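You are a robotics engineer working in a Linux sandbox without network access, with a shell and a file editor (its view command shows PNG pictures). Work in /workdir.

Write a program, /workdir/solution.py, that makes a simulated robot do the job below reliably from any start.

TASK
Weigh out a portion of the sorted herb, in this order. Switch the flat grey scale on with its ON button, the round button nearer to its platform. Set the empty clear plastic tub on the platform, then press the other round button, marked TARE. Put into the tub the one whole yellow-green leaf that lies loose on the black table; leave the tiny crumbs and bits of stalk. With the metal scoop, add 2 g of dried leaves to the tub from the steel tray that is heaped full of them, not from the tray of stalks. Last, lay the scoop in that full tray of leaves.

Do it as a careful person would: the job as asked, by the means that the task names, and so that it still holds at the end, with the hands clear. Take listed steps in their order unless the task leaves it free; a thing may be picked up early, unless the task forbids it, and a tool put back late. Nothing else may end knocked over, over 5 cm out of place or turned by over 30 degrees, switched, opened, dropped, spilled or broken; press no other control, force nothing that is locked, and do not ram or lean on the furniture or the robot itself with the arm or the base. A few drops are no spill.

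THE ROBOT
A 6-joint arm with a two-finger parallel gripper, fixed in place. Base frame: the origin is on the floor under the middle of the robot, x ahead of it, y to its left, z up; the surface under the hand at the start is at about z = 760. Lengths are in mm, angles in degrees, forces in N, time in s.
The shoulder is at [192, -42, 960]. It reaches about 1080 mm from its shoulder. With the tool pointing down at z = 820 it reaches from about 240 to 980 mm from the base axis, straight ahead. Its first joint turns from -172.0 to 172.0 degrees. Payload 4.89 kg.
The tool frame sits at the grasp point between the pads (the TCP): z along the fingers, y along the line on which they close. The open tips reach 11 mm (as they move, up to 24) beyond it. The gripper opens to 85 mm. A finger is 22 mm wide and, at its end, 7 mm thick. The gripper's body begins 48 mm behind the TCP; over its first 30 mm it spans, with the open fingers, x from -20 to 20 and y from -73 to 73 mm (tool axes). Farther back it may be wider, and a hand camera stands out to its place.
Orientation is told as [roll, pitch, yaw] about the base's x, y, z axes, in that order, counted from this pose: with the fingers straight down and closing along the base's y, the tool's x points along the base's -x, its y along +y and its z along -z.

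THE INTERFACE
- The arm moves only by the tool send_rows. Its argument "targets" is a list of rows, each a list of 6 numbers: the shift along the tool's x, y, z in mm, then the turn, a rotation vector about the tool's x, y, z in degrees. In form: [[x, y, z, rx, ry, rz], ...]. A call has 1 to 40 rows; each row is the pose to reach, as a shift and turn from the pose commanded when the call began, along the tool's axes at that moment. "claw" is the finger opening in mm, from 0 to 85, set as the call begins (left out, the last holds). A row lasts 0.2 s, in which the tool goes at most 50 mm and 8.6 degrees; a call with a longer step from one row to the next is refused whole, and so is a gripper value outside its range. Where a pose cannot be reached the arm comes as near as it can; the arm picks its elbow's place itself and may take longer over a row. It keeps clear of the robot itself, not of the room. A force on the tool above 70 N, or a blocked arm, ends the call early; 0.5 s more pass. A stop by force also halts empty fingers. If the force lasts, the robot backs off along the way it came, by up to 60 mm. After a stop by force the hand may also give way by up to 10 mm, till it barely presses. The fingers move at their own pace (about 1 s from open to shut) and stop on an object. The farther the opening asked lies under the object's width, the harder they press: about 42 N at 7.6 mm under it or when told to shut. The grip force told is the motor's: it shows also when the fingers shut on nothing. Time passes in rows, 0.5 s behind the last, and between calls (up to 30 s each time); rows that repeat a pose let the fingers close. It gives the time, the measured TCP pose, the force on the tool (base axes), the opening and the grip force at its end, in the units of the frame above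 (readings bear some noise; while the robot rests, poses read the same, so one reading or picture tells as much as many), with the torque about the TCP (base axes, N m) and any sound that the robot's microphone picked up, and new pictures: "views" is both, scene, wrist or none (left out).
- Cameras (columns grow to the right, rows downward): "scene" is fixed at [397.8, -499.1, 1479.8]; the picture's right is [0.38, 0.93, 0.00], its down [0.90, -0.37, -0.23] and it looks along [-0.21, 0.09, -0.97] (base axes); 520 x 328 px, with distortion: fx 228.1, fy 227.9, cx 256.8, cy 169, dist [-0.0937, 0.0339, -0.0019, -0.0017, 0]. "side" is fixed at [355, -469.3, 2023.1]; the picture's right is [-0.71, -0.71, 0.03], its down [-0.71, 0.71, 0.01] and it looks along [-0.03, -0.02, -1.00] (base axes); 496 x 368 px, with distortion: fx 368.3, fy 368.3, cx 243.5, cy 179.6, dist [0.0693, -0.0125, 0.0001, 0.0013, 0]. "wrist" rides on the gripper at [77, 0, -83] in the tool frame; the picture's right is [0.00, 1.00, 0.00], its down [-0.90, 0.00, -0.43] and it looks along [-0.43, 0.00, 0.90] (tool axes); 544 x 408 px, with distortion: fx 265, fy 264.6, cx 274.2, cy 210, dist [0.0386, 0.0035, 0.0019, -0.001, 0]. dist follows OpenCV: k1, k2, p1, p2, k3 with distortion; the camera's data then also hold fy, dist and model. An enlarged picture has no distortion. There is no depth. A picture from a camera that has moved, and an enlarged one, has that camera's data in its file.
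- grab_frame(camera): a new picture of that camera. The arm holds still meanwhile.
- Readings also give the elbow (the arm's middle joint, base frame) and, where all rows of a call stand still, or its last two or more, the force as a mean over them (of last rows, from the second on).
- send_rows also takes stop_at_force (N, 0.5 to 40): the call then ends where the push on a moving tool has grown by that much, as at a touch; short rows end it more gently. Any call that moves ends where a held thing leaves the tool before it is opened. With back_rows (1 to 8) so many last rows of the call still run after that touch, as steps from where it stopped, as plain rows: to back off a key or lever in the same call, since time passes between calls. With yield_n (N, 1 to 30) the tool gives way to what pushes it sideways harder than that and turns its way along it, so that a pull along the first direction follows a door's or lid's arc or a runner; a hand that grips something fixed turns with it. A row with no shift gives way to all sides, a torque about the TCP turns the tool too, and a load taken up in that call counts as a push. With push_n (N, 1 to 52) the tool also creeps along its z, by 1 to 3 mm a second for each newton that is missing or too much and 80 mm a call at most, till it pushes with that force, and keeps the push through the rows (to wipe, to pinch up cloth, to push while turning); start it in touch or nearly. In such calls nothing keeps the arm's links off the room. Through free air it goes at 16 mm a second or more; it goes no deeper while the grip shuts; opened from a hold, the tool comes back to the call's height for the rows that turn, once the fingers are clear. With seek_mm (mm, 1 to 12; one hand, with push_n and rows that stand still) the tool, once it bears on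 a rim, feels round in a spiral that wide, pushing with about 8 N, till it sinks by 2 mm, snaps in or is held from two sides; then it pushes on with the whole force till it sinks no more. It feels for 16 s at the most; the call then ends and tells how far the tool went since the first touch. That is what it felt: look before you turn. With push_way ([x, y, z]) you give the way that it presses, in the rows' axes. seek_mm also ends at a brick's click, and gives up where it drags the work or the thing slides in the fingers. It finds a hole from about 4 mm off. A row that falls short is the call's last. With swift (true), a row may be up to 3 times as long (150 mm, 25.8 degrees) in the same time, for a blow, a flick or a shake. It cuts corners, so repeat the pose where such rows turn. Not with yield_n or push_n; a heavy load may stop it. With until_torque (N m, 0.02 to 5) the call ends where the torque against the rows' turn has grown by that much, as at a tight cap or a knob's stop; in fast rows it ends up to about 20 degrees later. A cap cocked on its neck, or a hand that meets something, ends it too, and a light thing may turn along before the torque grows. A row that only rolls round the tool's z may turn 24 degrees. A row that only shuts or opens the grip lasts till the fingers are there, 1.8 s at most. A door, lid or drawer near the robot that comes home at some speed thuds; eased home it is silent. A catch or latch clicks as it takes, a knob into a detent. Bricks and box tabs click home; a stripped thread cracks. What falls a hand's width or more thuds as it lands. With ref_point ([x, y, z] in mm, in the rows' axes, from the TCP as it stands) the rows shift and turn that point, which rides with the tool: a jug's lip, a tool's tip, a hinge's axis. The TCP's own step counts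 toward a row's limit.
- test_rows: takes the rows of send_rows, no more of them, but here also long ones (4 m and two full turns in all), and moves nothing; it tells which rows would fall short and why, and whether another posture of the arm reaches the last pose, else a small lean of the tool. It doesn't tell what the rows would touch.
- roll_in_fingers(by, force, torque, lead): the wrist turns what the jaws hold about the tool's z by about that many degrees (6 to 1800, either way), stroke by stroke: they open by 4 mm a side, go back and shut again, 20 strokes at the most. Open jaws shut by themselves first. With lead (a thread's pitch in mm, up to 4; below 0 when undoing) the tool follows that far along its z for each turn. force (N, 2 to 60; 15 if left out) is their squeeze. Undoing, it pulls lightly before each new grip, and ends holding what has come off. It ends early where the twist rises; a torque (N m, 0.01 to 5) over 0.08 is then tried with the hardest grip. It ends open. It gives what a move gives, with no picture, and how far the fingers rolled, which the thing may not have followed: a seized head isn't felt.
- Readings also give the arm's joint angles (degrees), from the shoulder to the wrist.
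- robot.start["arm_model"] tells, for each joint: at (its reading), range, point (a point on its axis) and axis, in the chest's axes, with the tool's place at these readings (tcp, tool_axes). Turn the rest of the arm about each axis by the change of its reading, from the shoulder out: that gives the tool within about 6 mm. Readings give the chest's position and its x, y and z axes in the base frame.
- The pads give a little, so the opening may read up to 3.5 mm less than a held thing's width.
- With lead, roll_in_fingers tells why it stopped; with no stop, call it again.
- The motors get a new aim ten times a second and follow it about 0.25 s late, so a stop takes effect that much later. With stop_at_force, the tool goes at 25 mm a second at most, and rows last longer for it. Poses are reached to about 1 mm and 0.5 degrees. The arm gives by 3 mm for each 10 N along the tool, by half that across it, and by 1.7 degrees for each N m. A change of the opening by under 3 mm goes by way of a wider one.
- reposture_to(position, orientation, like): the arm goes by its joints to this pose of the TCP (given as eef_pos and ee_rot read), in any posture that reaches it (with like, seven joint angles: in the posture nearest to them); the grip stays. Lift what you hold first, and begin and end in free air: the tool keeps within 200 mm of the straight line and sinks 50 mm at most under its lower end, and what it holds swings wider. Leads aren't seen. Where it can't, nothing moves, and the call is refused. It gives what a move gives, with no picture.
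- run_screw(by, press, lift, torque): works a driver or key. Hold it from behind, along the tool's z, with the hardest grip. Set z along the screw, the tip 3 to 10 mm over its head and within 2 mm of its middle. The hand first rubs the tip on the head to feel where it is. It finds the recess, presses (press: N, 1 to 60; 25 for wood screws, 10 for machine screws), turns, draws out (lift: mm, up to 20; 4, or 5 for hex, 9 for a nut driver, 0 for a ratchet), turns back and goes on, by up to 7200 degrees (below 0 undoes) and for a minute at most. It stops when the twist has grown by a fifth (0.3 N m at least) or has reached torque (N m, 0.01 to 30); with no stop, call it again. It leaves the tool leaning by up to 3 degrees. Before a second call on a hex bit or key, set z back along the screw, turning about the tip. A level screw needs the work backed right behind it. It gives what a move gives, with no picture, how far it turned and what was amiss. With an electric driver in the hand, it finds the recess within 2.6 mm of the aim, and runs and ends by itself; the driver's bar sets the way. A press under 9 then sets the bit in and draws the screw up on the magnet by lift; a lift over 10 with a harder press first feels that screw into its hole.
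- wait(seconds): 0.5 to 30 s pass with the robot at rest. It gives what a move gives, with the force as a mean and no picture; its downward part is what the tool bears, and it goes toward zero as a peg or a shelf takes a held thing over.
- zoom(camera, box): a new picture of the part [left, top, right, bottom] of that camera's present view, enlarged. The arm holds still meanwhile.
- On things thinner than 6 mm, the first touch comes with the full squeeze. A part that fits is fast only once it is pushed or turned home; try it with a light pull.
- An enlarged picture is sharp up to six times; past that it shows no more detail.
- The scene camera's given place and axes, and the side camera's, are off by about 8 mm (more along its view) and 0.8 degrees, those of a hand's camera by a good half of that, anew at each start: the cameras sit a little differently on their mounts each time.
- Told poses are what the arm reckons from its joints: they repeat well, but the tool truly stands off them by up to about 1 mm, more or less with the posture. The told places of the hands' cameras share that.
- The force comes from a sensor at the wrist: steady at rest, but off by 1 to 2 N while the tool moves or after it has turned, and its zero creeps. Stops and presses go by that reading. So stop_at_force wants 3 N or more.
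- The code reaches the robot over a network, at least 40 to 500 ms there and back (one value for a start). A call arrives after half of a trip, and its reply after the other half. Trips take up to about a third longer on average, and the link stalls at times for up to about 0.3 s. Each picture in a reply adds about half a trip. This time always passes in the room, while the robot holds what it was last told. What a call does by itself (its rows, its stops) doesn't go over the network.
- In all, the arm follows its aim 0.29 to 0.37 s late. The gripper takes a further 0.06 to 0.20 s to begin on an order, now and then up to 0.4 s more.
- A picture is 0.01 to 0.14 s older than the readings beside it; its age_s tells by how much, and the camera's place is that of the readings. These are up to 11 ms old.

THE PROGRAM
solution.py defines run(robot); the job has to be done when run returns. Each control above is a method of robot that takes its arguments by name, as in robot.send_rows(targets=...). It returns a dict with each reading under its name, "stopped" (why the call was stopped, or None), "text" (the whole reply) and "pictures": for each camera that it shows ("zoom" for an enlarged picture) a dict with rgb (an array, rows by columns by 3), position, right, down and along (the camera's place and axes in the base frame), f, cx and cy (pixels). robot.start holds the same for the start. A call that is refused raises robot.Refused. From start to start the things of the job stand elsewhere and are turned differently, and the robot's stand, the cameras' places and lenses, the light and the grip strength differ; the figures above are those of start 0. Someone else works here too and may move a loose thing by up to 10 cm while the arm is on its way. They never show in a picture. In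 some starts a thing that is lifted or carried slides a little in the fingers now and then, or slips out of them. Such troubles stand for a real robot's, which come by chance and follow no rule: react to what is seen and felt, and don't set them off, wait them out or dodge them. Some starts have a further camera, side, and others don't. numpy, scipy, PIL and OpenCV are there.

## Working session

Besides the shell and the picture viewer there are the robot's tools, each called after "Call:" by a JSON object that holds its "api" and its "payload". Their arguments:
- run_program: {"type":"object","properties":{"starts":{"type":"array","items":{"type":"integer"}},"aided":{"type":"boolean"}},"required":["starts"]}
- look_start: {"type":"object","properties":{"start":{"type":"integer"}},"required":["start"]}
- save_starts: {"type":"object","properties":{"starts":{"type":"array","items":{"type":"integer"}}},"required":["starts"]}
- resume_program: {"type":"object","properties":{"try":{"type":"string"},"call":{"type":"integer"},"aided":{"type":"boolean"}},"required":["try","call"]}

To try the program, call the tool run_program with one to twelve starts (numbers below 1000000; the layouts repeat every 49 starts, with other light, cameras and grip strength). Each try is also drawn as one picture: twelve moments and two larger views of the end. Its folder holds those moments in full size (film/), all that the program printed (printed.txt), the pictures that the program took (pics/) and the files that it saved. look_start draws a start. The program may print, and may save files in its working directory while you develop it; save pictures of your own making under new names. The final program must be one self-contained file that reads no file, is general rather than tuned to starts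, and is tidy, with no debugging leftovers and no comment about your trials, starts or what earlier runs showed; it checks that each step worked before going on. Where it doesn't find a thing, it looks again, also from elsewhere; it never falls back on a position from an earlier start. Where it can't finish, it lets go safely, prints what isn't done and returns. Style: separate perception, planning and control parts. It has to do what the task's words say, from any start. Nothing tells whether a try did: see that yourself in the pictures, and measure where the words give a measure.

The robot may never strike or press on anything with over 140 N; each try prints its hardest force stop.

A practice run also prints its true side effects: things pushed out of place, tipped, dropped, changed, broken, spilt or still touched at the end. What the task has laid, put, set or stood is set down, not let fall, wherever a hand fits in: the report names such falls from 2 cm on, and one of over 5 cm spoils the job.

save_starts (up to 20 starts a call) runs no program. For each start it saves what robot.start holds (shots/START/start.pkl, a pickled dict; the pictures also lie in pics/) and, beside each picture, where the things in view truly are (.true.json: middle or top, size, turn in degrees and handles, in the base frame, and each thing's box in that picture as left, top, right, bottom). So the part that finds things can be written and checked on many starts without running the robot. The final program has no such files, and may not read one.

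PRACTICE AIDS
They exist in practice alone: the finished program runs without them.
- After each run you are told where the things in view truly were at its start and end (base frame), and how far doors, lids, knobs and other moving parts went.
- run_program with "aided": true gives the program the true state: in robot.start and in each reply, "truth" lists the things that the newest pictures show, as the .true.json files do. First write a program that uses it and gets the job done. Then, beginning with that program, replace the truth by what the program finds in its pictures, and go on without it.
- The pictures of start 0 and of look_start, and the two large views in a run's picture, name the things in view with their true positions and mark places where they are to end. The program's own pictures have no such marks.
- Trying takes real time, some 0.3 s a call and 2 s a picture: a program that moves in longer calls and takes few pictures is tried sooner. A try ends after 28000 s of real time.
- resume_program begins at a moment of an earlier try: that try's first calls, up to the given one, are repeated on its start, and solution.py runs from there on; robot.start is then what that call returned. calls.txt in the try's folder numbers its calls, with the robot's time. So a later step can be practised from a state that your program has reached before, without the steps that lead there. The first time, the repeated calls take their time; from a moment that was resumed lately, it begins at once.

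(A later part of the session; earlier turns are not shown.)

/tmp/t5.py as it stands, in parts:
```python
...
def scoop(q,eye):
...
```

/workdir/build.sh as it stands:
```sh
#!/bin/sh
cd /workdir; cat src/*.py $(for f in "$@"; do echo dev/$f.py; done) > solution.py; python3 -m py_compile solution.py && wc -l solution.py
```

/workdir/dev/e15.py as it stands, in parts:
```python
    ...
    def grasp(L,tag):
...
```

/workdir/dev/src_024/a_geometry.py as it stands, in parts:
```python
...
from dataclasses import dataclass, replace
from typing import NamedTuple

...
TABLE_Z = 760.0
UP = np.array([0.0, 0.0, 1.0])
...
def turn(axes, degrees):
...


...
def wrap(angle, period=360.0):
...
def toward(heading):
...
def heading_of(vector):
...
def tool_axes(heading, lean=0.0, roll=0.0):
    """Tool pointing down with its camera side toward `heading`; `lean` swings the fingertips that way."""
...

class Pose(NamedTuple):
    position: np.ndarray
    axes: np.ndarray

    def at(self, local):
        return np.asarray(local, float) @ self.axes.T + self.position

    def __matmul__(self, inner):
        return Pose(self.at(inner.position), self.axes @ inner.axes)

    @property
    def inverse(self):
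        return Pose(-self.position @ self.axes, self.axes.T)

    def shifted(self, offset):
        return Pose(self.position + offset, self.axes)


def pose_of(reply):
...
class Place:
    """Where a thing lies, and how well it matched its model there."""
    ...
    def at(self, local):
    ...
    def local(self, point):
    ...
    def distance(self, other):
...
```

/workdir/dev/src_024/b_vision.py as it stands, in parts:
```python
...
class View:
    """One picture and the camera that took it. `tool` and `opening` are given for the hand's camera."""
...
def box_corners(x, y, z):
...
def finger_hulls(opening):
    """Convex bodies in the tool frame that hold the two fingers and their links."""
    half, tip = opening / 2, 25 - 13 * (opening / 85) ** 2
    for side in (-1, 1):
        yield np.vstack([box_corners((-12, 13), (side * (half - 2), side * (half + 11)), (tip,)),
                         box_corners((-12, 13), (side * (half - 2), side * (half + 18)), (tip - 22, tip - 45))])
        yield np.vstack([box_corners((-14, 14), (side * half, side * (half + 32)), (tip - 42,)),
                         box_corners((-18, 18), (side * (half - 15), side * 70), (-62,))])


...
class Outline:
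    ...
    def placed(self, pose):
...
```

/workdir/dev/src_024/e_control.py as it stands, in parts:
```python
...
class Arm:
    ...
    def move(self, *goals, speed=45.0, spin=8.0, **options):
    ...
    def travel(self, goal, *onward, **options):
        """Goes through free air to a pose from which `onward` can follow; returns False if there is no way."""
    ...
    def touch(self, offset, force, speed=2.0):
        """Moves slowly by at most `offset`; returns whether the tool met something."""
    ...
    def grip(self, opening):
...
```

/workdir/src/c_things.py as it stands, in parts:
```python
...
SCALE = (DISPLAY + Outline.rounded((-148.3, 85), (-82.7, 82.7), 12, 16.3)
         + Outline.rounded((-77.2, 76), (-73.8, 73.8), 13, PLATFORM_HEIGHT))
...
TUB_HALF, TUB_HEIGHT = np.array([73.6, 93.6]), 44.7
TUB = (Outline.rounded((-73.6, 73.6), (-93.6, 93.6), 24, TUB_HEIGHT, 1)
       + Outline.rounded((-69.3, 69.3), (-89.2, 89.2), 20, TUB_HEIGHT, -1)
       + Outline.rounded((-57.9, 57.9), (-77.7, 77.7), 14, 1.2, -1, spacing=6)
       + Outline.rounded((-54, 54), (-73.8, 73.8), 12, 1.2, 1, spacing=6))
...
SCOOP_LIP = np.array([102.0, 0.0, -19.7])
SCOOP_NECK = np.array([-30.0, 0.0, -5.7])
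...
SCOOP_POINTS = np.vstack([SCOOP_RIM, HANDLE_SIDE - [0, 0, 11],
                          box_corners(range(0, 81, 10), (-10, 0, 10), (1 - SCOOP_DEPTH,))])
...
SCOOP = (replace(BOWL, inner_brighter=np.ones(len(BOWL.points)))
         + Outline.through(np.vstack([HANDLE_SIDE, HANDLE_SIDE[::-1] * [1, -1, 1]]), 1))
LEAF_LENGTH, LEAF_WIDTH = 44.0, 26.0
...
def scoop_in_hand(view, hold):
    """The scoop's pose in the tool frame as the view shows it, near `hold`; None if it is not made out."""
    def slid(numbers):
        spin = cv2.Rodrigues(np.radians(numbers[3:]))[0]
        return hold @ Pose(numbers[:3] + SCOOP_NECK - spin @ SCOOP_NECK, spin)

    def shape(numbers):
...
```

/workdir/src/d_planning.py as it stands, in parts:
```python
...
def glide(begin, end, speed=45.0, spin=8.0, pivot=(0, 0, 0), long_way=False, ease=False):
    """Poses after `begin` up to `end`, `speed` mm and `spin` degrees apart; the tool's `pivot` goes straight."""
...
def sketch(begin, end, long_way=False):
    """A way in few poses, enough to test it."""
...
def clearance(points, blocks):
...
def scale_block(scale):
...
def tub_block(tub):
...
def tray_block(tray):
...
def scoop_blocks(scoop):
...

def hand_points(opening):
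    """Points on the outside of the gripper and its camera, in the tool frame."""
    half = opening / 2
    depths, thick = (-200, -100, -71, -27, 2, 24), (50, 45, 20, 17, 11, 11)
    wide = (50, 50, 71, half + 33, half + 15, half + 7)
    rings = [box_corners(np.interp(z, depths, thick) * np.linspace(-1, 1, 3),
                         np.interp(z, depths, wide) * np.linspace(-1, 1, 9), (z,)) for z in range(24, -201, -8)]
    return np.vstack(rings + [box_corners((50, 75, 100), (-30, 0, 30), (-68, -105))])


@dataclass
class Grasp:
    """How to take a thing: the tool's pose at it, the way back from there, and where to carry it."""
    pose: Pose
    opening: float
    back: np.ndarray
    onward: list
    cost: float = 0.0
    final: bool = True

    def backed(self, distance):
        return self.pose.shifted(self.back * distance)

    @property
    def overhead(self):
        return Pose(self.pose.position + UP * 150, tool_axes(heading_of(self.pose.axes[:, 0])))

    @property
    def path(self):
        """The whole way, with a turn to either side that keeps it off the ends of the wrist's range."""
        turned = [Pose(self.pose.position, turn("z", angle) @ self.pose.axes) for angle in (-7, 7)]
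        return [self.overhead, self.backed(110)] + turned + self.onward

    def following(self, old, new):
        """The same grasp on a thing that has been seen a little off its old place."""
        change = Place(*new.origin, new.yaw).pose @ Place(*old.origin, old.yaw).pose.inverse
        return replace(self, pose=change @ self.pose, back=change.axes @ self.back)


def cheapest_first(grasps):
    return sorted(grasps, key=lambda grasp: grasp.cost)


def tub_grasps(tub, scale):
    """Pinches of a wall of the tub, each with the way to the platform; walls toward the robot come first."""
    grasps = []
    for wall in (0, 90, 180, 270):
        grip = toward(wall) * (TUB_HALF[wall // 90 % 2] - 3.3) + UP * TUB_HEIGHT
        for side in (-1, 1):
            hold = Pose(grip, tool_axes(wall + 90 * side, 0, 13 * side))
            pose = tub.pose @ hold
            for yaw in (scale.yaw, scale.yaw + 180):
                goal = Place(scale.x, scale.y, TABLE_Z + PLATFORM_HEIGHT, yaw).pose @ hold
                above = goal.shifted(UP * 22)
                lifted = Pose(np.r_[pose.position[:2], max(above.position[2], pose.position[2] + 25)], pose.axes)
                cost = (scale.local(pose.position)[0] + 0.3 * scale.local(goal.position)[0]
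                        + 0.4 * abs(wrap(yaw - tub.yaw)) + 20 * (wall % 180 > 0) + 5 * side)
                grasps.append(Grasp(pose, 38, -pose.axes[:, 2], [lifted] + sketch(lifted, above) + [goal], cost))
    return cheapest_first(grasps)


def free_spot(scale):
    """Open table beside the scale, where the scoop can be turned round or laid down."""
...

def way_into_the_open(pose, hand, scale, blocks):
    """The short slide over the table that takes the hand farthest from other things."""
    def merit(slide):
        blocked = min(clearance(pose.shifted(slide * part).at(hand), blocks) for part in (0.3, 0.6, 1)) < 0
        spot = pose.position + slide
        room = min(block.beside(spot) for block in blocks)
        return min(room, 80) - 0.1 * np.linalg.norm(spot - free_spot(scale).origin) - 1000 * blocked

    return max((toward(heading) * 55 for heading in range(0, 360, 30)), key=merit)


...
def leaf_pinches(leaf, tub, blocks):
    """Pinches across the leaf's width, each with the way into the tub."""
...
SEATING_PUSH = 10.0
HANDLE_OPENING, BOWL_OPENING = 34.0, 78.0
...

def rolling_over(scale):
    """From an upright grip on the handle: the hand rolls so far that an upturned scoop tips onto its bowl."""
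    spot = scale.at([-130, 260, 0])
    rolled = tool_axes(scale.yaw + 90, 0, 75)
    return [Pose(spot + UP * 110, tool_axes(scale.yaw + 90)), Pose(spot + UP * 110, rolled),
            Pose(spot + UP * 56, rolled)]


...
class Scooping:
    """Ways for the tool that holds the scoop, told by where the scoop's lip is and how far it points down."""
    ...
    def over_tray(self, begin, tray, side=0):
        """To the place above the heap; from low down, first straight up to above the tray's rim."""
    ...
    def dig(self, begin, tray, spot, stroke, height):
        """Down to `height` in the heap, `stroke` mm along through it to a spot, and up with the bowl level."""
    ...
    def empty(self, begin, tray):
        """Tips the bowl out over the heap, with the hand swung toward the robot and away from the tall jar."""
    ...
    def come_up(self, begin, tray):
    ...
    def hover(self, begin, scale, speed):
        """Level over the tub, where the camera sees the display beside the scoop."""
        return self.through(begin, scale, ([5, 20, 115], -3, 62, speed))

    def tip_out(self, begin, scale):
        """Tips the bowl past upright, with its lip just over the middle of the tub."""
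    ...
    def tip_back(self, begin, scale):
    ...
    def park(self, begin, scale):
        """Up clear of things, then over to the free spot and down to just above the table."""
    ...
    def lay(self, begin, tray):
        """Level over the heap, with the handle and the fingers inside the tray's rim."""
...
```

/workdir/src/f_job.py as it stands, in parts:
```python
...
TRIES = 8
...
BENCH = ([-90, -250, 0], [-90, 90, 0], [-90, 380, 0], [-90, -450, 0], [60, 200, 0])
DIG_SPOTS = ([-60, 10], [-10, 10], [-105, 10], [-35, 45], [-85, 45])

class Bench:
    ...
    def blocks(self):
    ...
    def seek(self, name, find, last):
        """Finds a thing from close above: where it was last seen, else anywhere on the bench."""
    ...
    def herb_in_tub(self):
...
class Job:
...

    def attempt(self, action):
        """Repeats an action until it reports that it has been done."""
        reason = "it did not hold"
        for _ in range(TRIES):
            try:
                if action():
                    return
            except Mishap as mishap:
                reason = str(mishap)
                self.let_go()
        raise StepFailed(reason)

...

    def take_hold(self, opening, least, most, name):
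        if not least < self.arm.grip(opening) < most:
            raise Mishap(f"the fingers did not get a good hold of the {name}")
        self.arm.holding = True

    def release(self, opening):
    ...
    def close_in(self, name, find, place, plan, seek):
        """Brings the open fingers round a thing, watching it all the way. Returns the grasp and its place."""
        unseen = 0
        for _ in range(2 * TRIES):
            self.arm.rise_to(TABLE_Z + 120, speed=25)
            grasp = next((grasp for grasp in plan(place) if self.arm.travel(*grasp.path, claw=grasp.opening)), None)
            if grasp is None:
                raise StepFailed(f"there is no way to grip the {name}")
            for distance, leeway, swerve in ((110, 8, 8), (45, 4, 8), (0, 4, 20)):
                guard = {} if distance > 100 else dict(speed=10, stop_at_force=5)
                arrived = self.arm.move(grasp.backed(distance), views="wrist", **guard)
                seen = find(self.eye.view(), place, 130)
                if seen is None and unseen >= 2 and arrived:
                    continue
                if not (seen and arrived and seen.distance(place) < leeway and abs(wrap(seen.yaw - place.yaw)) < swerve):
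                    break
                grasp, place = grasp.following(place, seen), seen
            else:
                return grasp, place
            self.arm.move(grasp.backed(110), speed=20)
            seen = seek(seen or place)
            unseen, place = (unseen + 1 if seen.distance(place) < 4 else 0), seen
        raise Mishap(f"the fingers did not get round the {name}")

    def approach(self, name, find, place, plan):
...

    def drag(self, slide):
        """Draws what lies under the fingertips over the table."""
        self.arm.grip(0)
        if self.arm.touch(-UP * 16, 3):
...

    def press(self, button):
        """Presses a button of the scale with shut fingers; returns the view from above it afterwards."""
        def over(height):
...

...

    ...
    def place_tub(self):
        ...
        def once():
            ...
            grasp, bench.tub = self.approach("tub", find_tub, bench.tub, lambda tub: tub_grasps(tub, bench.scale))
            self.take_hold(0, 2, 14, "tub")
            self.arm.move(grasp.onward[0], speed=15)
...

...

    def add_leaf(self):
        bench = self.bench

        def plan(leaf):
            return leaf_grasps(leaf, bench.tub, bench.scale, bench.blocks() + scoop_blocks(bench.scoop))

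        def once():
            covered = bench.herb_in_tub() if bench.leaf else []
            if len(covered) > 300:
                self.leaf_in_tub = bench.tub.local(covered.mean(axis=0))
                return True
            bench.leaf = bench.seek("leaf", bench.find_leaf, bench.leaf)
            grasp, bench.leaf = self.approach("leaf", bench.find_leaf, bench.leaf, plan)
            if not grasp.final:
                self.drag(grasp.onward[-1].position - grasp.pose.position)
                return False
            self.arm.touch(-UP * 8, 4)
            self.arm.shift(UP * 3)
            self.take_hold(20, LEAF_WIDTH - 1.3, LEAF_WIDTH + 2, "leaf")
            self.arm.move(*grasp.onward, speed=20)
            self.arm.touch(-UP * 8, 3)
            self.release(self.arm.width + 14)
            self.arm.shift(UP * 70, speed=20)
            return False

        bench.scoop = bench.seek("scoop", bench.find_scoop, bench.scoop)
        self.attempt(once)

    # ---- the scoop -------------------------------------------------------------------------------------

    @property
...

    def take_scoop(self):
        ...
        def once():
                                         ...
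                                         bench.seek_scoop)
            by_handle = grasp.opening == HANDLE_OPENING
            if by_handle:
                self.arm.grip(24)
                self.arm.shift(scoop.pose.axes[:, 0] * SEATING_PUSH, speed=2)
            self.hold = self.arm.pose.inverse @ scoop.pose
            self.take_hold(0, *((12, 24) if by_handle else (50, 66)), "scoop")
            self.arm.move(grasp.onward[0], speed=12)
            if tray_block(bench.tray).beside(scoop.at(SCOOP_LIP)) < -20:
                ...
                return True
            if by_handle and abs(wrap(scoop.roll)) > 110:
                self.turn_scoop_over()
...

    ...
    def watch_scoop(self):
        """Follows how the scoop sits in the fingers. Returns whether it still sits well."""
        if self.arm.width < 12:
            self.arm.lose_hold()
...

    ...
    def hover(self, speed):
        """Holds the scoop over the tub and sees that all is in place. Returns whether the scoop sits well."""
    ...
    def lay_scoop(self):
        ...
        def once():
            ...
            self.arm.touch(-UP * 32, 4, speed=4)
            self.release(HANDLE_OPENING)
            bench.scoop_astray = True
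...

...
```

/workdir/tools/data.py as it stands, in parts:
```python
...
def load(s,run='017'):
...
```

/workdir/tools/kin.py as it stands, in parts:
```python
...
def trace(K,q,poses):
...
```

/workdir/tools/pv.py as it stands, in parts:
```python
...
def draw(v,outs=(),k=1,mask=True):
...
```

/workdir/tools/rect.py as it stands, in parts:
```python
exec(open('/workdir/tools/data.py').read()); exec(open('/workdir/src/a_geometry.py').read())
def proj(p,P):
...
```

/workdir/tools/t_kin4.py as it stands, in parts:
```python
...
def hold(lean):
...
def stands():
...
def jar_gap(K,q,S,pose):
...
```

```bash
cd /workdir && cat dev/x3.py dev/c1.py; cat tools/kin.py tools/t_kin4.py; ls runs | tail -5; ls runs/032
```

```text
def leaf_truth(arm):
    r=arm.robot.grab_frame(camera='wrist')
    t=[t for t in r['truth'] if t['name']=='stemmed leaf']
    if not t: return None
    t=t[0]; c=t.get('centre',t.get('middle')); return Place(c[0],c[1],760,t['yaw'],score=c[2]-760)
def rows(arm,poses,**k):
    arm.reply=arm.robot.send_rows(targets=arm._rows(poses).tolist(),**k); arm.pose=poses[-1] if not arm.reply['stopped'] else pose_of(arm.reply); r=arm.reply
    return f"w{r['width']} g{r['gripper_force']} fz{r['wrist_force'][2]} {'LEFT' if r['stopped'] else ''}"
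def run(robot):
    arm=Arm(robot); arm.shift(UP*45); arm.grip(42); L=leaf_truth(arm); print(_short(L))
    for skew,lift,op,ask,along in CASES:
        yaw=L.yaw+skew; L=replace(L,x=L.x+np.random.normal()*1.2,y=L.y+np.random.normal()*1.2); yaw=yaw if abs(wrap(yaw-HEAD))<90 else yaw+180
        arm.move(Pose(L.at([along,0,60]),tool_axes(yaw)),speed=15,claw=op); arm.move(Pose(L.at([along,0,25]),tool_axes(yaw)),speed=15)
        arm.touch(-UP*12,4); z=arm.pose.position[2]; arm.shift(UP*lift)
        a=rows(arm,[arm.pose]*3,claw=ask)
        p=arm.pose; b=rows(arm,[arm.pose.shifted(UP*k) for k in (3,6,9,12)]); T=leaf_truth(arm)
        if 'LEFT' not in b: b+=' carry '+rows(arm,[arm.pose.shifted(toward(45)*k) for k in (20,40,60,60,40,20,0,0)]); T=leaf_truth(arm)
        print(skew,lift,op,ask,along,round(z,1),'|',a,'| up',b,T and T.score)
        rows(arm,[arm.pose.shifted(-UP*k) for k in (4,8,10)]); rows(arm,[arm.pose]*3,claw=op); arm.shift(UP*45); L=leaf_truth(arm)
    print(_short(L))
HEAD=45
CASES=((90,2,58,41,0),(90,3,58,41,0),(95,2,58,41,0),(85,2,58,41,0),(90,2,58,39,0),(100,2,58,40,0),(80,2,58,40,0),(90,2,58,37,0),(90,2,58,41,0))
exec(open('/workdir/tools/pv.py').read()); exec(open('/workdir/src/d_planning.py').read())
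_s=open('/workdir/dev/old_control.py').read(); exec(_s[:_s.index('class Dropped')])
HOLD=Pose(np.array([18.9,0,11.5]),turn('xyz',[180,-28.7,0]))
def setup(s):
    st=pickle.load(open(f'/workdir/shots/{s}/start.pkl','rb')); K=Kinematics(st); S=scale_of(truth(s))
    S=S if S.local([0,0,760])[0]<0 else replace(S,yaw=wrap(S.yaw+180))
    return K,S,Place(*S.at([260,294,0])[:2],760,S.yaw),pose_of(st),np.array(st['joint angles'])[K.used]
def trace(K,q,poses):
    Q=[];R=[];H=[]
    for p in poses:
        q,r=K.follow(q,[p]); pts=K.forward(q)[2]; Q.append(q);R.append(r);H.append(pts[3:5,2].min()-760)
    return np.array(Q),np.array(R),np.array(H)
def home(K,S,p0,q0):
    goal=Scooping(HOLD).pose(S,[-50,380,130],0)
    for lw in (False,True):
        Q,R,H=trace(K,q0,glide(p0,goal,long_way=lw))
        if R[-1]>0: return goal,Q[-1]
exec(open('/workdir/tools/kin.py').read())
def hold(lean):
    sco=Place(0,0,760+27.5); p=handle_grip(sco,40).shifted([10,0,0]); h=p.inverse@sco.pose
    R=turn('y',-(lean-40)); return Pose(R@h.position,R@h.axes)
def stands():
  for s,y0 in ((0,-45),(1,0)):
    K,S0,Y,p0,q0=setup(s)
    for bx in (-581,-681):
      for by in (200,300):
        o=-turn('z',y0)@[bx,by,0]; S=Place(o[0],o[1],760,y0); Y=Place(*S.at([260,294,0])[:2],760,y0)
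        yield K,S,Y,p0,q0
def jar_gap(K,q,S,pose):
    pts=K.forward(q)[2]; L=np.vstack([np.linspace(a,b,6) for a,b in zip(pts[2:],list(pts[3:])+[pose.at([0,0,-150])])])
    def gap(P): P=S.local(P); return np.maximum(np.hypot(P[:,0]-206,P[:,1]-542)-73,P[:,2]-252).min()
    return min(gap(L)-55,gap(pose.at(hand_points(20))))
if __name__=='__main__':
  for lean in (40,58):
    sc=Scooping(hold(lean))
    for hd in (95,110,130,150,170,190,60,30):
      res=[]
      for K,S,Y,p0,q0 in stands():
        g=sc.pose(S,[-50,380,60],0,90); q=trace(K,q0,glide(p0,g))[0][-1]
        P=sc.show_load(g,Y,1); q=trace(K,q,P)[0][-1]; g=P[-1]
        P=sc.through(g,Y,hd,([-60,10,90],45,20),([-50,0,62],115,20)); Q,R,H=trace(K,q,P)
        res.append((R.min(),H.min(),min(jar_gap(K,a,S,b) for a,b in zip(Q,P)),np.abs(np.diff(Q,axis=0)).max(),min(p.at(hand_points(20))[:,2].min()-760 for p in P)))
      res=np.array(res); print(lean,hd,'room %.0f forearm %.0f jar %.0f'%tuple(res.min(0)[:3]),'dq %.0f hand %.0f'%(res[:,3].max(),res[:,4].min()))
032_start1
032_start26
032_start5
032_start7
032_start9ls: cannot access 'runs/032': No such file or directory
```

```bash
cd /workdir && cp -r src dev/src_032 && python3 - <<'EOF'
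import re
p='src/d_planning.py'; s=open(p).read()

# ---- hand and jaws
a=s.index('def hand_points'); b=s.index('def cheapest_first')
s=s[:a]+'''def hand_points(opening):
    """Points on the outside of the gripper and its camera, in the tool frame."""
    half = opening / 2
    depths, thick = (-200, -100, -71, -27, 2, 24), (50, 45, 20, 17, 11, 11)
    wide = (50, 50, 71, half + 33, half + 15, half + 7)
    rings = [box_corners(np.interp(z, depths, thick) * np.linspace(-1, 1, 3),
                         np.interp(z, depths, wide) * np.linspace(-1, 1, 9), (z,)) for z in range(24, -201, -8)]
    return np.vstack(rings + [box_corners((50, 75, 100), (-30, 0, 30), (-68, -105))])


class Jaws(NamedTuple):
    """Openings of the fingers: to get round a thing, to squeeze it, and between which it is held well."""
    wide: float
    asked: float
    least: float
    most: float


ON_TUB_WALL = Jaws(38, 0, 2, 14)
ACROSS_LEAF, ALONG_LEAF = Jaws(43, 20, 24.7, 28), Jaws(62, 40, 42.2, 46)
ON_HANDLE, ON_BOWL = Jaws(34, 0, 12, 24), Jaws(78, 0, 50, 66)


def above_table(pose, jaws, gap):
    """The pose, raised where need be so that the closed fingers keep a gap to the table."""
    half = jaws.least / 2 + 7
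    tips = pose.at(box_corners((-11, 11), (-half, half), (finger_reach(jaws.least),)))
    return pose.shifted(UP * max(TABLE_Z + gap - tips[:, 2].min(), 0))


@dataclass
class Grasp:
    """How to take a thing, and where to carry it. One that is not final only readies it for another."""
    pose: Pose
    jaws: Jaws
    back: np.ndarray
    onward: list
    cost: float = 0.0
    final: bool = True

    def backed(self, distance):
        return self.pose.shifted(self.back * distance)

    @property
    def overhead(self):
        return Pose(self.pose.position + UP * 150, tool_axes(heading_of(self.pose.axes[:, 0])))

    @property
    def path(self):
        """The whole way, with a turn to either side that keeps it off the ends of the wrist's range."""
        turned = [Pose(self.pose.position, turn("z", angle) @ self.pose.axes) for angle in (-7, 7)]
        return [self.overhead, self.backed(110)] + turned + self.onward

    def following(self, old, new):
        """The same grasp on a thing that has been seen a little off its old place."""
        change = Place(*new.origin, new.yaw).pose @ Place(*old.origin, old.yaw).pose.inverse
        return replace(self, pose=change @ self.pose, back=change.axes @ self.back)


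'''+s[b:]
s=s.replace('''                grasps.append(Grasp(pose, 38, -pose.axes[:, 2], [lifted] + sketch(lifted, above) + [goal], cost))''',
'''                onward = [lifted] + sketch(lifted, above) + [goal]
                grasps.append(Grasp(pose, ON_TUB_WALL, -pose.axes[:, 2], onward, cost))''')

# ---- leaf and scoop grips
a=s.index('def way_into_the_open'); b=s.index('def rolling_over')
s=s[:a]+'''def leaf_pinches():
    """Each pinch is (jaws, skew, lean, offset, cost). The slanting ones only turn the leaf on the table."""
    for about in (0, 180):
        for skew, lean, offset in product((0, 12, -12), (0, 10, -10, 20, -20), (0, 5, -5, 9, -9)):
            yield ACROSS_LEAF, about + skew, lean, offset, abs(skew) + 1.2 * abs(lean) + 3 * abs(offset)
        for skew, offset in product((0, 8, -8), (0, 6, -6)):
            yield ALONG_LEAF, about + 90 + skew, 0, offset, 45 + 2 * abs(skew) + 3 * abs(offset)
        for skew, lean, offset in product((25, -25, 40, -40, 55, -55), (0, 15, -15), (0, 7, -7)):
            span = np.hypot(LEAF_WIDTH * np.cos(np.radians(skew)), LEAF_LENGTH * np.sin(np.radians(skew)))
            yield Jaws(span + 16, LEAF_WIDTH + 1, LEAF_WIDTH, 85), about + skew, lean, offset, 150 + abs(lean)


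def leaf_grasps(leaf, tub, blocks, failed):
    """Pinches of the leaf, each with the way into the tub; kinds that have `failed` before come later."""
    grasps = []
    for jaws, skew, lean, offset, cost in leaf_pinches():
        heading = leaf.yaw + skew
        axes = tool_axes(heading, lean)
        tips = leaf.origin + toward(heading) * offset
        pose = above_table(Pose(tips - axes[:, 2] * 22, axes), jaws, 3)
        room = clearance(pose.at(hand_points(jaws.wide)), blocks)
        if room <= 1:
            continue
        lifted = pose.shifted(-axes[:, 2] / -axes[2, 2] * (tub.z - TABLE_Z + TUB_HEIGHT + 2))
        above = Pose(np.r_[(tub.at([0, -22, 0]) + pose.position - tips)[:2], lifted.position[2]], axes)
        final = jaws in (ACROSS_LEAF, ALONG_LEAF)
        cost += 12 * max(0, 6 - room) + 0.05 * abs(wrap(heading - tub.yaw - 150)) + 50 * failed.count(jaws)
        onward = [lifted, above, above.shifted(-UP * 38)] if final else [lifted]
        grasps.append(Grasp(pose, jaws, -axes[:, 2], onward, cost, final))
    return cheapest_first(grasps)[:40]


WORKING_LEAN = 40.0


def handle_grip(scoop, lean, skew, tilt, raised):
    """The tool's pose on the scoop's handle, just behind the back plate."""
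    behind = 5 + 23.5 * abs(np.sin(np.radians(lean))) + 11 * np.cos(np.radians(lean))
    frame = turn("ZYX", [scoop.yaw + skew, scoop.pitch, tilt])
    spot = scoop.at([-behind, 0, SCOOP_NECK[2]]) + (6 + raised) * frame[:, 2]
    return above_table(Pose(spot, frame @ tool_axes(0, lean)), ON_HANDLE, 2)


def bowl_grip(scoop, along, about):
    """The tool's pose straight over the two rims of the scoop's bowl."""
    frame = turn("ZYX", [scoop.yaw, scoop.pitch, wrap(scoop.roll, 180)])
    return above_table(Pose(scoop.at([along, 0, 0]) + 7 * frame[:, 2], frame @ tool_axes(about)), ON_BOWL, 4)


def working_grip(scoop, skew=0.0):
    """The tool's pose on the sides of the bowl at its back, leaning along the handle, which lies under it."""
    frame = turn("ZYX", [scoop.yaw + skew, scoop.pitch, 0])
    return above_table(Pose(scoop.at([8, 0, 0]) - 4 * frame[:, 2], frame @ tool_axes(0, WORKING_LEAN)), ON_BOWL, 2)


def scoop_grips(scoop):
    """Each grip is (pose, jaws, cost). Only the working grip, which costs least, can dig."""
    upturned = abs(wrap(scoop.roll)) > 90
    if abs(wrap(scoop.roll)) < 26 and -22 < scoop.pitch < 12:
        for skew in (0, 5, -5):
            yield working_grip(scoop, skew), ON_BOWL, 4 * abs(skew)
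    for skew, raised in product((0, 6, -6, 12, -12), (0, 6, 12)):
        for lean, tilt, cost in ((0, 0, 200), (0, 20, 250), (0, -20, 250), (-20, 0, 300)):
            yield handle_grip(scoop, lean, skew, tilt, raised), ON_HANDLE, cost + 3 * abs(skew) + 12 * raised
    if abs(wrap(scoop.roll, 180)) < 45:
        for (along, cost), about in product(((24, 0), (40, 20), (10, 30)), (0, 180)):
            yield bowl_grip(scoop, along, about), ON_BOWL, (330 if upturned else 150) + cost + about / 4


def scoop_grasps(scoop, scale, blocks):
    """Grips on the scoop, each with the way to open table: the one to work with, else one to move it first."""
    def stays_over_bench(pose):
        wrist = pose.at([0, 0, -300])
        from_scale = np.linalg.norm(scale.local(wrist)[:2])
        return from_scale < max(460, scoop.distance(scale) + 60) and np.hypot(*wrist[:2]) > 300

    solids = [replace(block, wall=np.inf) for block in blocks]
    grasps = []
    for pose, jaws, cost in scoop_grips(scoop):
        room = clearance(pose.at(hand_points(jaws.wide)), blocks)
        if room <= 0:
            continue
        flat = replace(scoop, pitch=0, roll=0)
        parked = free_spot(scale).pose @ flat.pose.inverse @ pose
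        held = np.vstack([(pose.inverse @ scoop.pose).at(SCOOP_POINTS), hand_points(jaws.most)])
        for long_way in (False, True):
            for lift in (25, 50, 85):
                lifted = pose.shifted(UP * lift)
                above = parked.shifted(UP * (lift + max(pose.position[2] - parked.position[2], 0)))
                way = glide(lifted, above, 30, 12, long_way=long_way)
                if lift == 85 or min(clearance(step.at(held), solids) for step in [lifted] + way) > 12:
                    break
            if all(stays_over_bench(step) for step in [lifted] + way):
                grasps.append(Grasp(pose, jaws, UP, [lifted] + sketch(lifted, above, long_way),
                                    cost + 30 * max(0, 7 - room) + 10 * long_way, final=cost < 100))
    return cheapest_first(grasps)


'''+s[b:]
open(p,'w').write(s)

p='src/a_geometry.py'; s=open(p).read()
s=s.replace('from typing import','from itertools import product\nfrom typing import')
s=s.replace('''class Pose(NamedTuple):''','''def finger_reach(opening):
    """How far the fingertips stand out beyond the grasp point."""
    return 25 - 13 * (opening / 85) ** 2


class Pose(NamedTuple):''')
open(p,'w').write(s)
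p='src/b_vision.py'; s=open(p).read()
s=s.replace("half, tip = opening / 2, 25 - 13 * (opening / 85) ** 2","half, tip = opening / 2, finger_reach(opening)")
open(p,'w').write(s)
p='src/c_things.py'; s=open(p).read()
s=s.replace('''    def slid(numbers):
        spin = cv2.Rodrigues(np.radians(numbers[3:]))[0]
        return hold @ Pose(numbers[:3] + SCOOP_NECK - spin @ SCOOP_NECK, spin)
''','''    def slid(numbers):
        shift, spin = hold.axes @ numbers[:3], cv2.Rodrigues(hold.axes @ np.radians(numbers[3:]))[0]
        return Pose(shift, spin) @ hold
''')
open(p,'w').write(s)
EOF
cat tools/pv.py; python3 - <<'EOF'
exec(open('/workdir/tools/pv.py').read()); exec(open('/workdir/src/d_planning.py').read())
sc=Place(0,0,787.5,0,0,12.8); p=working_grip(sc); h=p.inverse@sc.pose; print(p.position,h.position,Rotation.from_matrix(h.axes).as_euler('xyz',degrees=True),h.at(SCOOP_LIP))
for j in (ACROSS_LEAF,ALONG_LEAF):
  for lean in (0,20): 
    ax=tool_axes(0,lean); print(above_table(Pose(np.array([0,0,760.])-ax[:,2]*22,ax),j,3).position)
EOF
```

```text
import time
exec(open('/workdir/tools/data.py').read())
for _f in ('a_geometry','b_vision','c_things'):
    try: exec(open(f'/workdir/src/{_f}.py').read())
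    except FileNotFoundError: pass
def view(r,mount=np.zeros(6)): return View(pic(r),pose_of(r),r['width'],mount)
def scale_of(r):
    t=r['truth']['scale platform_top']; return Place(*t['top'][:2],760,t['yaw']+90)
def place_of(r,n,dyaw=0):
    t=r['truth'][n]; return Place(*t['centre'][:2],760,t['yaw']+dyaw)
def draw(v,outs=(),k=1,mask=True):
    im=v.rgb[...,::-1].copy()
    if mask: im[v.clear==0,2]=110
    if k!=1: im=cv2.resize(im,None,fx=k,fy=k,interpolation=cv2.INTER_CUBIC)
    for o,c in zip(outs,[(0,255,0),(0,0,255),(255,0,255),(255,255,0)]*5):
        for u in (v.project(o.points)+.5)*k-.5:
            if 0<=u[0]<im.shape[1]-1 and 0<=u[1]<im.shape[0]-1: im[int(round(u[1])),int(round(u[0]))]=c
    return im
def crop(v,outs,k=3,pad=20,size=(400,300)):
    u=v.project(outs[0].points); c=(u.min(0)+u.max(0))/2; k=min(size[0]/(np.ptp(u[:,0])+pad),size[1]/(np.ptp(u[:,1])+pad))
    M=np.array([[k,0,size[0]/2-k*c[0]],[0,k,size[1]/2-k*c[1]]])
    im=cv2.warpAffine(v.rgb[...,::-1],M,size,flags=cv2.INTER_CUBIC)
    for o,col in zip(outs,[(0,255,0),(0,0,255),(255,0,255),(255,255,0)]*5):
        for p in v.project(o.points)@M[:,:2].T+M[:,2]:
            if np.all(np.abs(p)<1e4): cv2.circle(im,(int(round(p[0])),int(round(p[1]))),1,col,-1)
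    return im
def err(p,t,period=360): 
    l=t.local(p.origin); return np.array([l[0],l[1],wrap(p.yaw-t.yaw,period)])
np.set_printoptions(precision=1,suppress=True,linewidth=220)
MM=pickle.load(open('/workdir/tools/mounts.pkl','rb'))
def rr(q,q0,rad,sg,sp=4):
    m=Outline.rounded((-q0[0],q0[0]),(-q0[1],q0[1]),rad,q[2],sg,sp)
    m.points[:,:2]*=np.array(q[:2])/q0[:2]; return m
import json
def truth(s):
    T={}
    for f in glob.glob(f'/workdir/shots/{s}/pics/*.true.json'):
        J=json.load(open(f)); J=J if isinstance(J,list) else J.get('things',J)
        for t in J: T[t['name']+('_top' if 'top' in t else '')]=t
    return {'truth':T}
[  8.    0.  784.8] [-4.4  0.  -7.2] [-167.2  -40.    -0. ] [61.4 -4.4 73.1]
[  0.    0.  786.9]
[ -7.5   0.  789.2]
[  0.    0.  784.8]
[ -7.5   0.  787.2]
```

```bash
cd /workdir && python3 - <<'EOF'
p='src/f_job.py'; s=open(p).read()
def rep(a,b,n=1):
    global s
    assert s.count(a)>=1,a
    s=s.replace(a,b)
rep('''    def take_hold(self, opening, least, most, name):
        if not least < self.arm.grip(opening) < most:''','''    def take_hold(self, jaws, name):
        if not jaws.least < self.arm.grip(jaws.asked) < jaws.most:''')
rep('''            grasp = next((grasp for grasp in plan(place) if self.arm.travel(*grasp.path, claw=grasp.opening)), None)''',
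'''            grasp = next((grasp for grasp in plan(place) if self.arm.travel(*grasp.path, claw=grasp.jaws.wide)), None)''')
a=s.index('    def drag('); b=s.index('    def press(')
s=s[:a]+s[b:]
rep('self.take_hold(0, 2, 14, "tub")','self.take_hold(grasp.jaws, "tub")')
a=s.index('    def add_leaf('); b=s.index('    # ---- the scoop')
s=s[:a]+'''    def add_leaf(self):
        bench, failed = self.bench, []

        def plan(leaf):
            return leaf_grasps(leaf, bench.tub, bench.blocks() + scoop_blocks(bench.scoop), failed)

        def once():
            covered = bench.herb_in_tub() if bench.leaf else []
            if len(covered) > 300:
                self.leaf_in_tub = bench.tub.local(covered.mean(axis=0))
                return True
            bench.leaf = bench.seek("leaf", bench.find_leaf, bench.leaf)
            grasp, bench.leaf = self.approach("leaf", bench.find_leaf, bench.leaf, plan)
            failed.append(grasp.jaws)
            self.arm.touch(-UP * 12, 4)
            self.arm.shift(UP * (2 if grasp.jaws == ALONG_LEAF else 3))
            if grasp.final:
                self.take_hold(grasp.jaws, "leaf")
                self.arm.move(*grasp.onward, speed=20)
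                self.arm.touch(-UP * 10, 3)
            else:
                self.arm.grip(grasp.jaws.asked)
            self.release(self.arm.width + 10)
            self.arm.shift(grasp.back * 70, speed=20)
            return False

        bench.scoop = bench.seek("scoop", bench.find_scoop, bench.scoop)
        self.attempt(once, 2 * TRIES)

'''+s[b:]
rep('''    def attempt(self, action):''','''    def attempt(self, action, tries=TRIES):''')
rep('''        reason = "it did not hold"
        for _ in range(TRIES):''','''        reason = "it did not hold"
        for _ in range(tries):''')
rep('''            by_handle = grasp.opening == HANDLE_OPENING
            if by_handle:
                self.arm.grip(24)
                self.arm.shift(scoop.pose.axes[:, 0] * SEATING_PUSH, speed=2)
            self.hold = self.arm.pose.inverse @ scoop.pose
            self.take_hold(0, *((12, 24) if by_handle else (50, 66)), "scoop")
''','''            self.hold = self.arm.pose.inverse @ scoop.pose
            self.take_hold(grasp.jaws, "scoop")
''')
rep('if by_handle and abs(wrap(scoop.roll)) > 110:','if grasp.jaws == ON_HANDLE and abs(wrap(scoop.roll)) > 110:')
rep('if self.arm.width < 12:','if self.arm.width < ON_BOWL.least - 10:')
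rep('self.release(HANDLE_OPENING)','self.release(self.arm.width + 14)')
open(p,'w').write(s)
EOF
cat > tools/t_kin5.py <<'EOF'
exec(open('/workdir/tools/kin.py').read())
def hold(lean):
    sco=Place(0,0,760+27.5); p=working_grip(sco); h=p.inverse@sco.pose
    R=turn('y',-(lean-40)); return Pose(R@h.position,R@h.axes)
_t=open('/workdir/tools/t_kin4.py').read(); exec(_t[_t.index('def stands'):_t.index('if __name__')])
if __name__=='__main__':
  for lean in (40,52,30):
    sc=Scooping(hold(lean)); out={}
    for K,S,Y,p0,q0 in stands():
        g=sc.pose(S,[-50,380,60],0,90); q=trace(K,q0,glide(p0,g))[0][-1]
        T=Place(S.x,S.y,781,S.yaw)
        for name,f in (('over',lambda g:sc.over_tray(g,Y)),('dig',lambda g:sc.dig(g,Y,[-10,10],45,12)),('dig2',lambda g:sc.dig(g,Y,[-105,10],45,12)),('dig3',lambda g:sc.dig(g,Y,[-85,45],45,12)),('empty',lambda g:sc.empty(g,Y)),('up',lambda g:sc.come_up(g,Y)),('over',lambda g:sc.over_tray(g,Y)),('hover',lambda g:sc.hover(g,S,35)),('tip',lambda g:sc.tip_out(g,S)),('back',lambda g:sc.tip_back(g,S)),('hover',lambda g:sc.hover(g,S,35)),('over',lambda g:sc.over_tray(g,Y)),('lay',lambda g:sc.lay(g,Y)),('park',lambda g:sc.park(g,S))):
            P=f(g); Q,R,H=trace(K,q,P); g=P[-1]; q=Q[-1]
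            bl=[scale_block(S),tray_block(Y),tub_block(T),tray_block(Place(*S.at([285,64,0])[:2],760,S.yaw))]
            hp=hand_points(58); hp=hp[hp[:,2]<20]
            out.setdefault(name,[]).append((R.min(),H.min(),min(jar_gap(K,a,S,b) for a,b in zip(Q,P)),min(clearance(p.at(hp),bl) for p in P),min(clearance((p@hold(lean)).at(SCOOP_POINTS),bl) for p in P),-np.abs(np.diff(Q,axis=0)).max()))
    print('lean',lean)
    for n,r in out.items(): print('  ',n,'room %.0f forearm %.0f jar %.0f hand %.0f scoop %.0f dq %.0f'%tuple(np.min(r,0)))
EOF
python3 tools/t_kin5.py
```

```text
lean 40
   over room 41 forearm 285 jar 177 hand 27 scoop 27 dq -7
   dig room 39 forearm 255 jar 143 hand 13 scoop 13 dq -6
   dig2 room 58 forearm 258 jar 154 hand 8 scoop -3 dq -6
   dig3 room 58 forearm 254 jar 115 hand 8 scoop 13 dq -6
   empty room 34 forearm 122 jar 118 hand 24 scoop 38 dq -12
   up room 34 forearm 159 jar 118 hand 41 scoop 40 dq -12
   hover room 56 forearm 285 jar 210 hand 34 scoop 29 dq -5
   tip room 12 forearm 147 jar 251 hand 40 scoop 31 dq -11
   back room 18 forearm 189 jar 264 hand 47 scoop 33 dq -12
   lay room 28 forearm 196 jar 137 hand 28 scoop 40 dq -10
   park room 28 forearm 212 jar 137 hand 38 scoop 40 dq -5
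lean 52
   over room 42 forearm 279 jar 163 hand 34 scoop 30 dq -6
   dig room 42 forearm 232 jar 160 hand 12 scoop 13 dq -5
   dig2 room 58 forearm 238 jar 174 hand 10 scoop -3 dq -5
   dig3 room 60 forearm 231 jar 134 hand 10 scoop 13 dq -6
   empty room 35 forearm 133 jar 110 hand 29 scoop 44 dq -12
   up room 35 forearm 167 jar 110 hand 40 scoop 44 dq -12
   hover room 54 forearm 283 jar 208 hand 45 scoop 39 dq -5
   tip room 20 forearm 192 jar 262 hand 51 scoop 30 dq -10
   back room 27 forearm 234 jar 275 hand 60 scoop 32 dq -11
   lay room 25 forearm 157 jar 143 hand 26 scoop 40 dq -13
   park room 25 forearm 173 jar 143 hand 38 scoop 40 dq -6
lean 30
   over room 40 forearm 304 jar 182 hand 27 scoop 27 dq -6
   dig room 36 forearm 263 jar 131 hand 10 scoop 13 dq -6
   dig2 room 59 forearm 263 jar 141 hand 8 scoop -3 dq -7
   dig3 room 59 forearm 263 jar 102 hand 8 scoop 13 dq -6
   empty room 33 forearm 130 jar 117 hand 31 scoop 27 dq -12
   up room 33 forearm 164 jar 117 hand 47 scoop 37 dq -12
   hover room 55 forearm 309 jar 190 hand 34 scoop 29 dq -5
   tip room 13 forearm 154 jar 257 hand 33 scoop 32 dq -11
   back room 19 forearm 192 jar 270 hand 40 scoop 33 dq -11
   lay room 29 forearm 233 jar 129 hand 33 scoop 40 dq -9
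   park room 29 forearm 249 jar 129 hand 40 scoop 40 dq -5
```

```bash
cd /workdir && sed -i 's/\[-10, 10\], \[-105, 10\], \[-35, 45\], \[-85, 45\]/[-10, 15], [-95, 20], [-35, 45], [-80, 45]/; s/DIG_SPOTS = (\[-60, 10\]/DIG_SPOTS = ([-55, 15]/' src/f_job.py && grep -n DIG_SPOTS src/f_job.py && cat > tools/t_vis.py <<'EOF'
exec(open('/workdir/tools/t_kin5.py').read().split("if __name__=='__main__':\n  for lean in (40,52")[0])
st=pickle.load(open('/workdir/shots/0/start.pkl','rb')); pc=st['pictures']['wrist']; T0=pose_of(st)
def fake(tool,op):
    ch=tool@T0.inverse; p=dict(pc); p['position']=ch.at(pc['position'])
    for k in ('right','down','along'): p[k]=ch.axes@np.array(pc[k])
    p['rgb']=np.full_like(pc['rgb'],60); return View(p,tool,op)
S=Place(0,0,760,0); T=Place(0,0,781,0); ims=[]
for lean in (40,52):
  for lip,pitch,hd in (([5,20,115],-3,62),([-5,25,115],-3,50),([20,20,115],-3,75)):
    h=hold(lean); sc=Scooping(h); tool=sc.pose(S,lip,pitch,hd); v=fake(tool,58)
    ims.append(draw(v,[SCALE.placed(S.pose),TUB.placed(T.pose),SCOOP.placed(tool@h)]))
cv2.imwrite('/workdir/view/a.png',np.vstack([np.hstack(ims[:3]),np.hstack(ims[3:])]))
EOF
python3 tools/t_vis.py
```

```text
10:DIG_SPOTS = ([-55, 15], [-10, 15], [-95, 20], [-35, 45], [-80, 45])
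427:            self.arm.follow(self.scooping.dig(self.arm.pose, tray, DIG_SPOTS[self.digs % len(DIG_SPOTS)], *dig_for(aim)))
```

View /workdir/view/a.png

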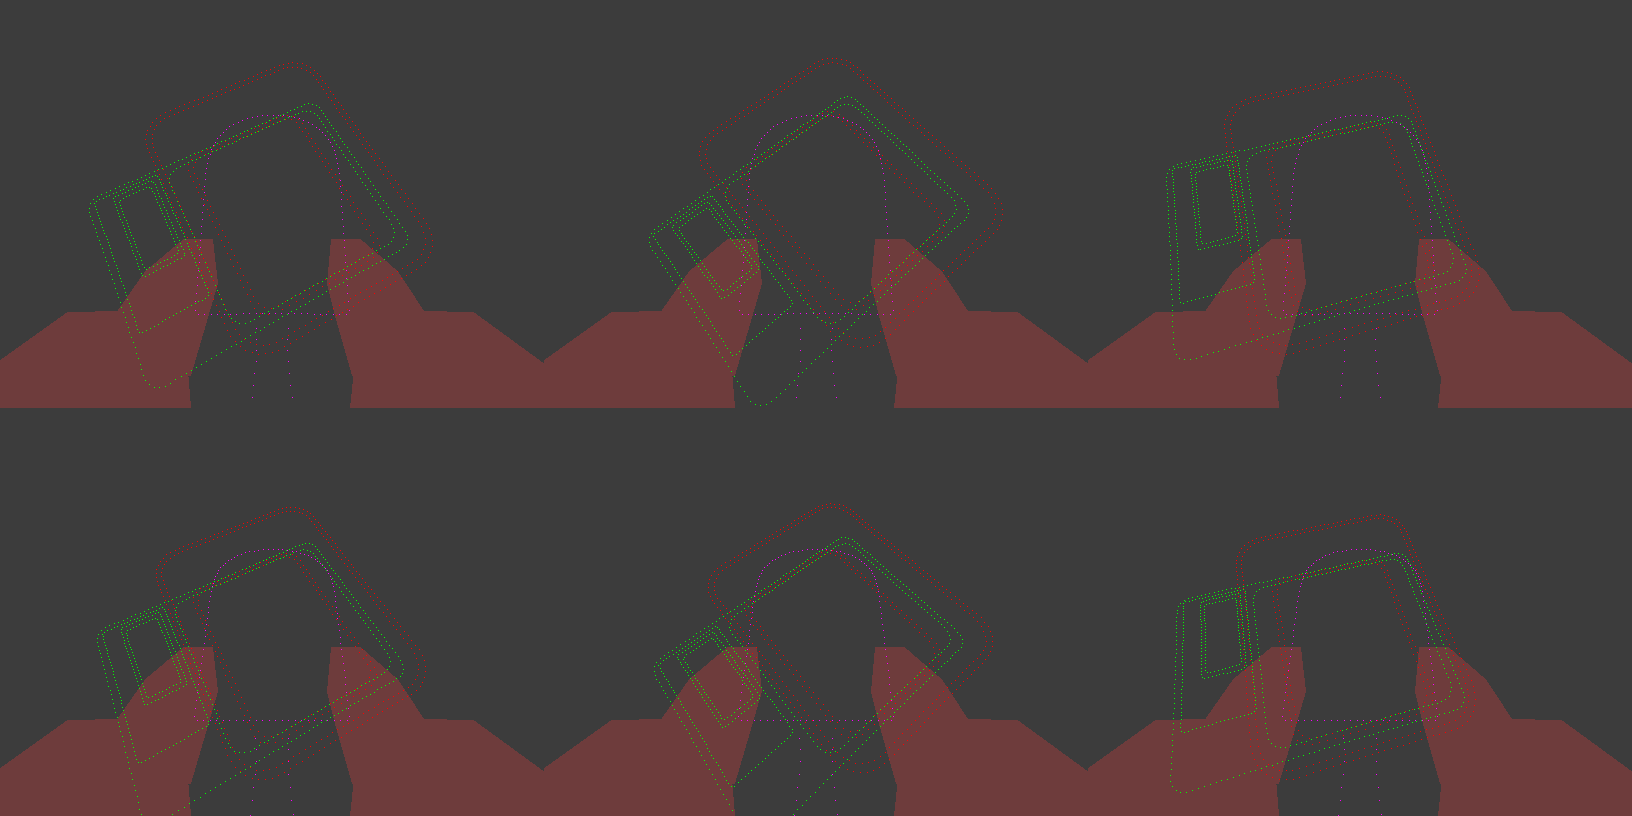

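```bash
cd /workdir && sed -i 's/for lip,pitch,hd in .*/for lip,pitch,hd in (([15,5,115],-3,85),([10,10,115],-3,90),([20,0,115],-3,80)):/' tools/t_vis.py && python3 tools/t_vis.py
```

```text
(no output)
```

View /workdir/view/a.png

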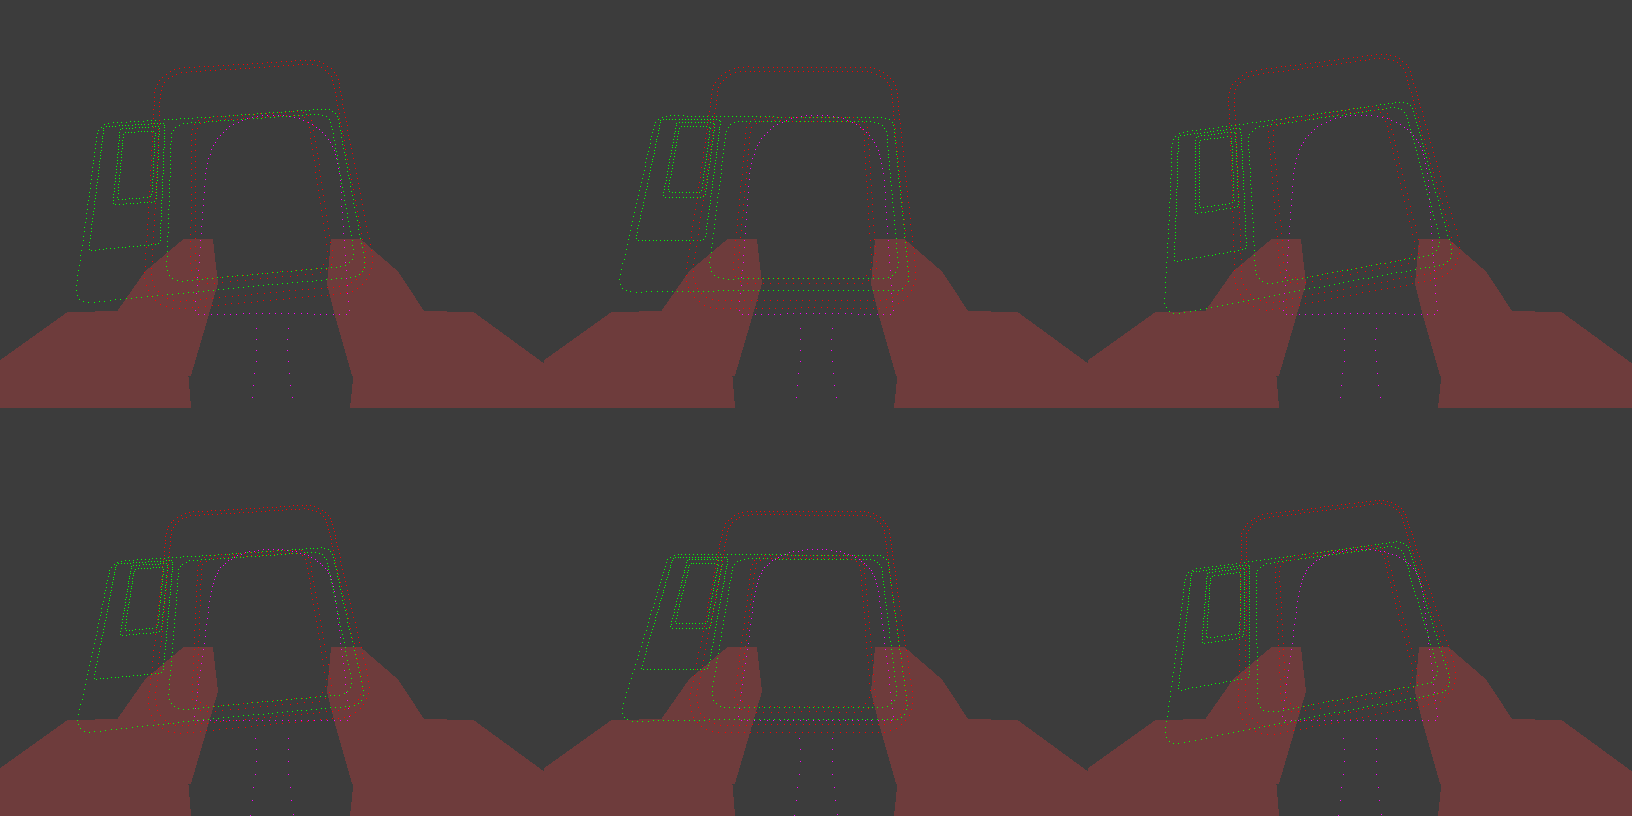

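```bash
cd /workdir && sed -i 's/(\[5, 20, 115\], -3, 62, speed)/([0, 15, 115], -3, 88, speed)/' src/d_planning.py && python3 tools/t_kin5.py | grep -E 'hover|lean' ; grep -n "HANDLE_OPENING\|BOWL_OPENING\|SEATING\|\.opening" src/*.py; ./build.sh aid2 r3
```

```text
lean 40
   hover room 30 forearm 285 jar 210 hand 35 scoop 30 dq -8
lean 52
   hover room 17 forearm 283 jar 208 hand 45 scoop 39 dq -8
lean 30
   hover room 42 forearm 309 jar 190 hand 34 scoop 30 dq -7
1838 solution.py
```

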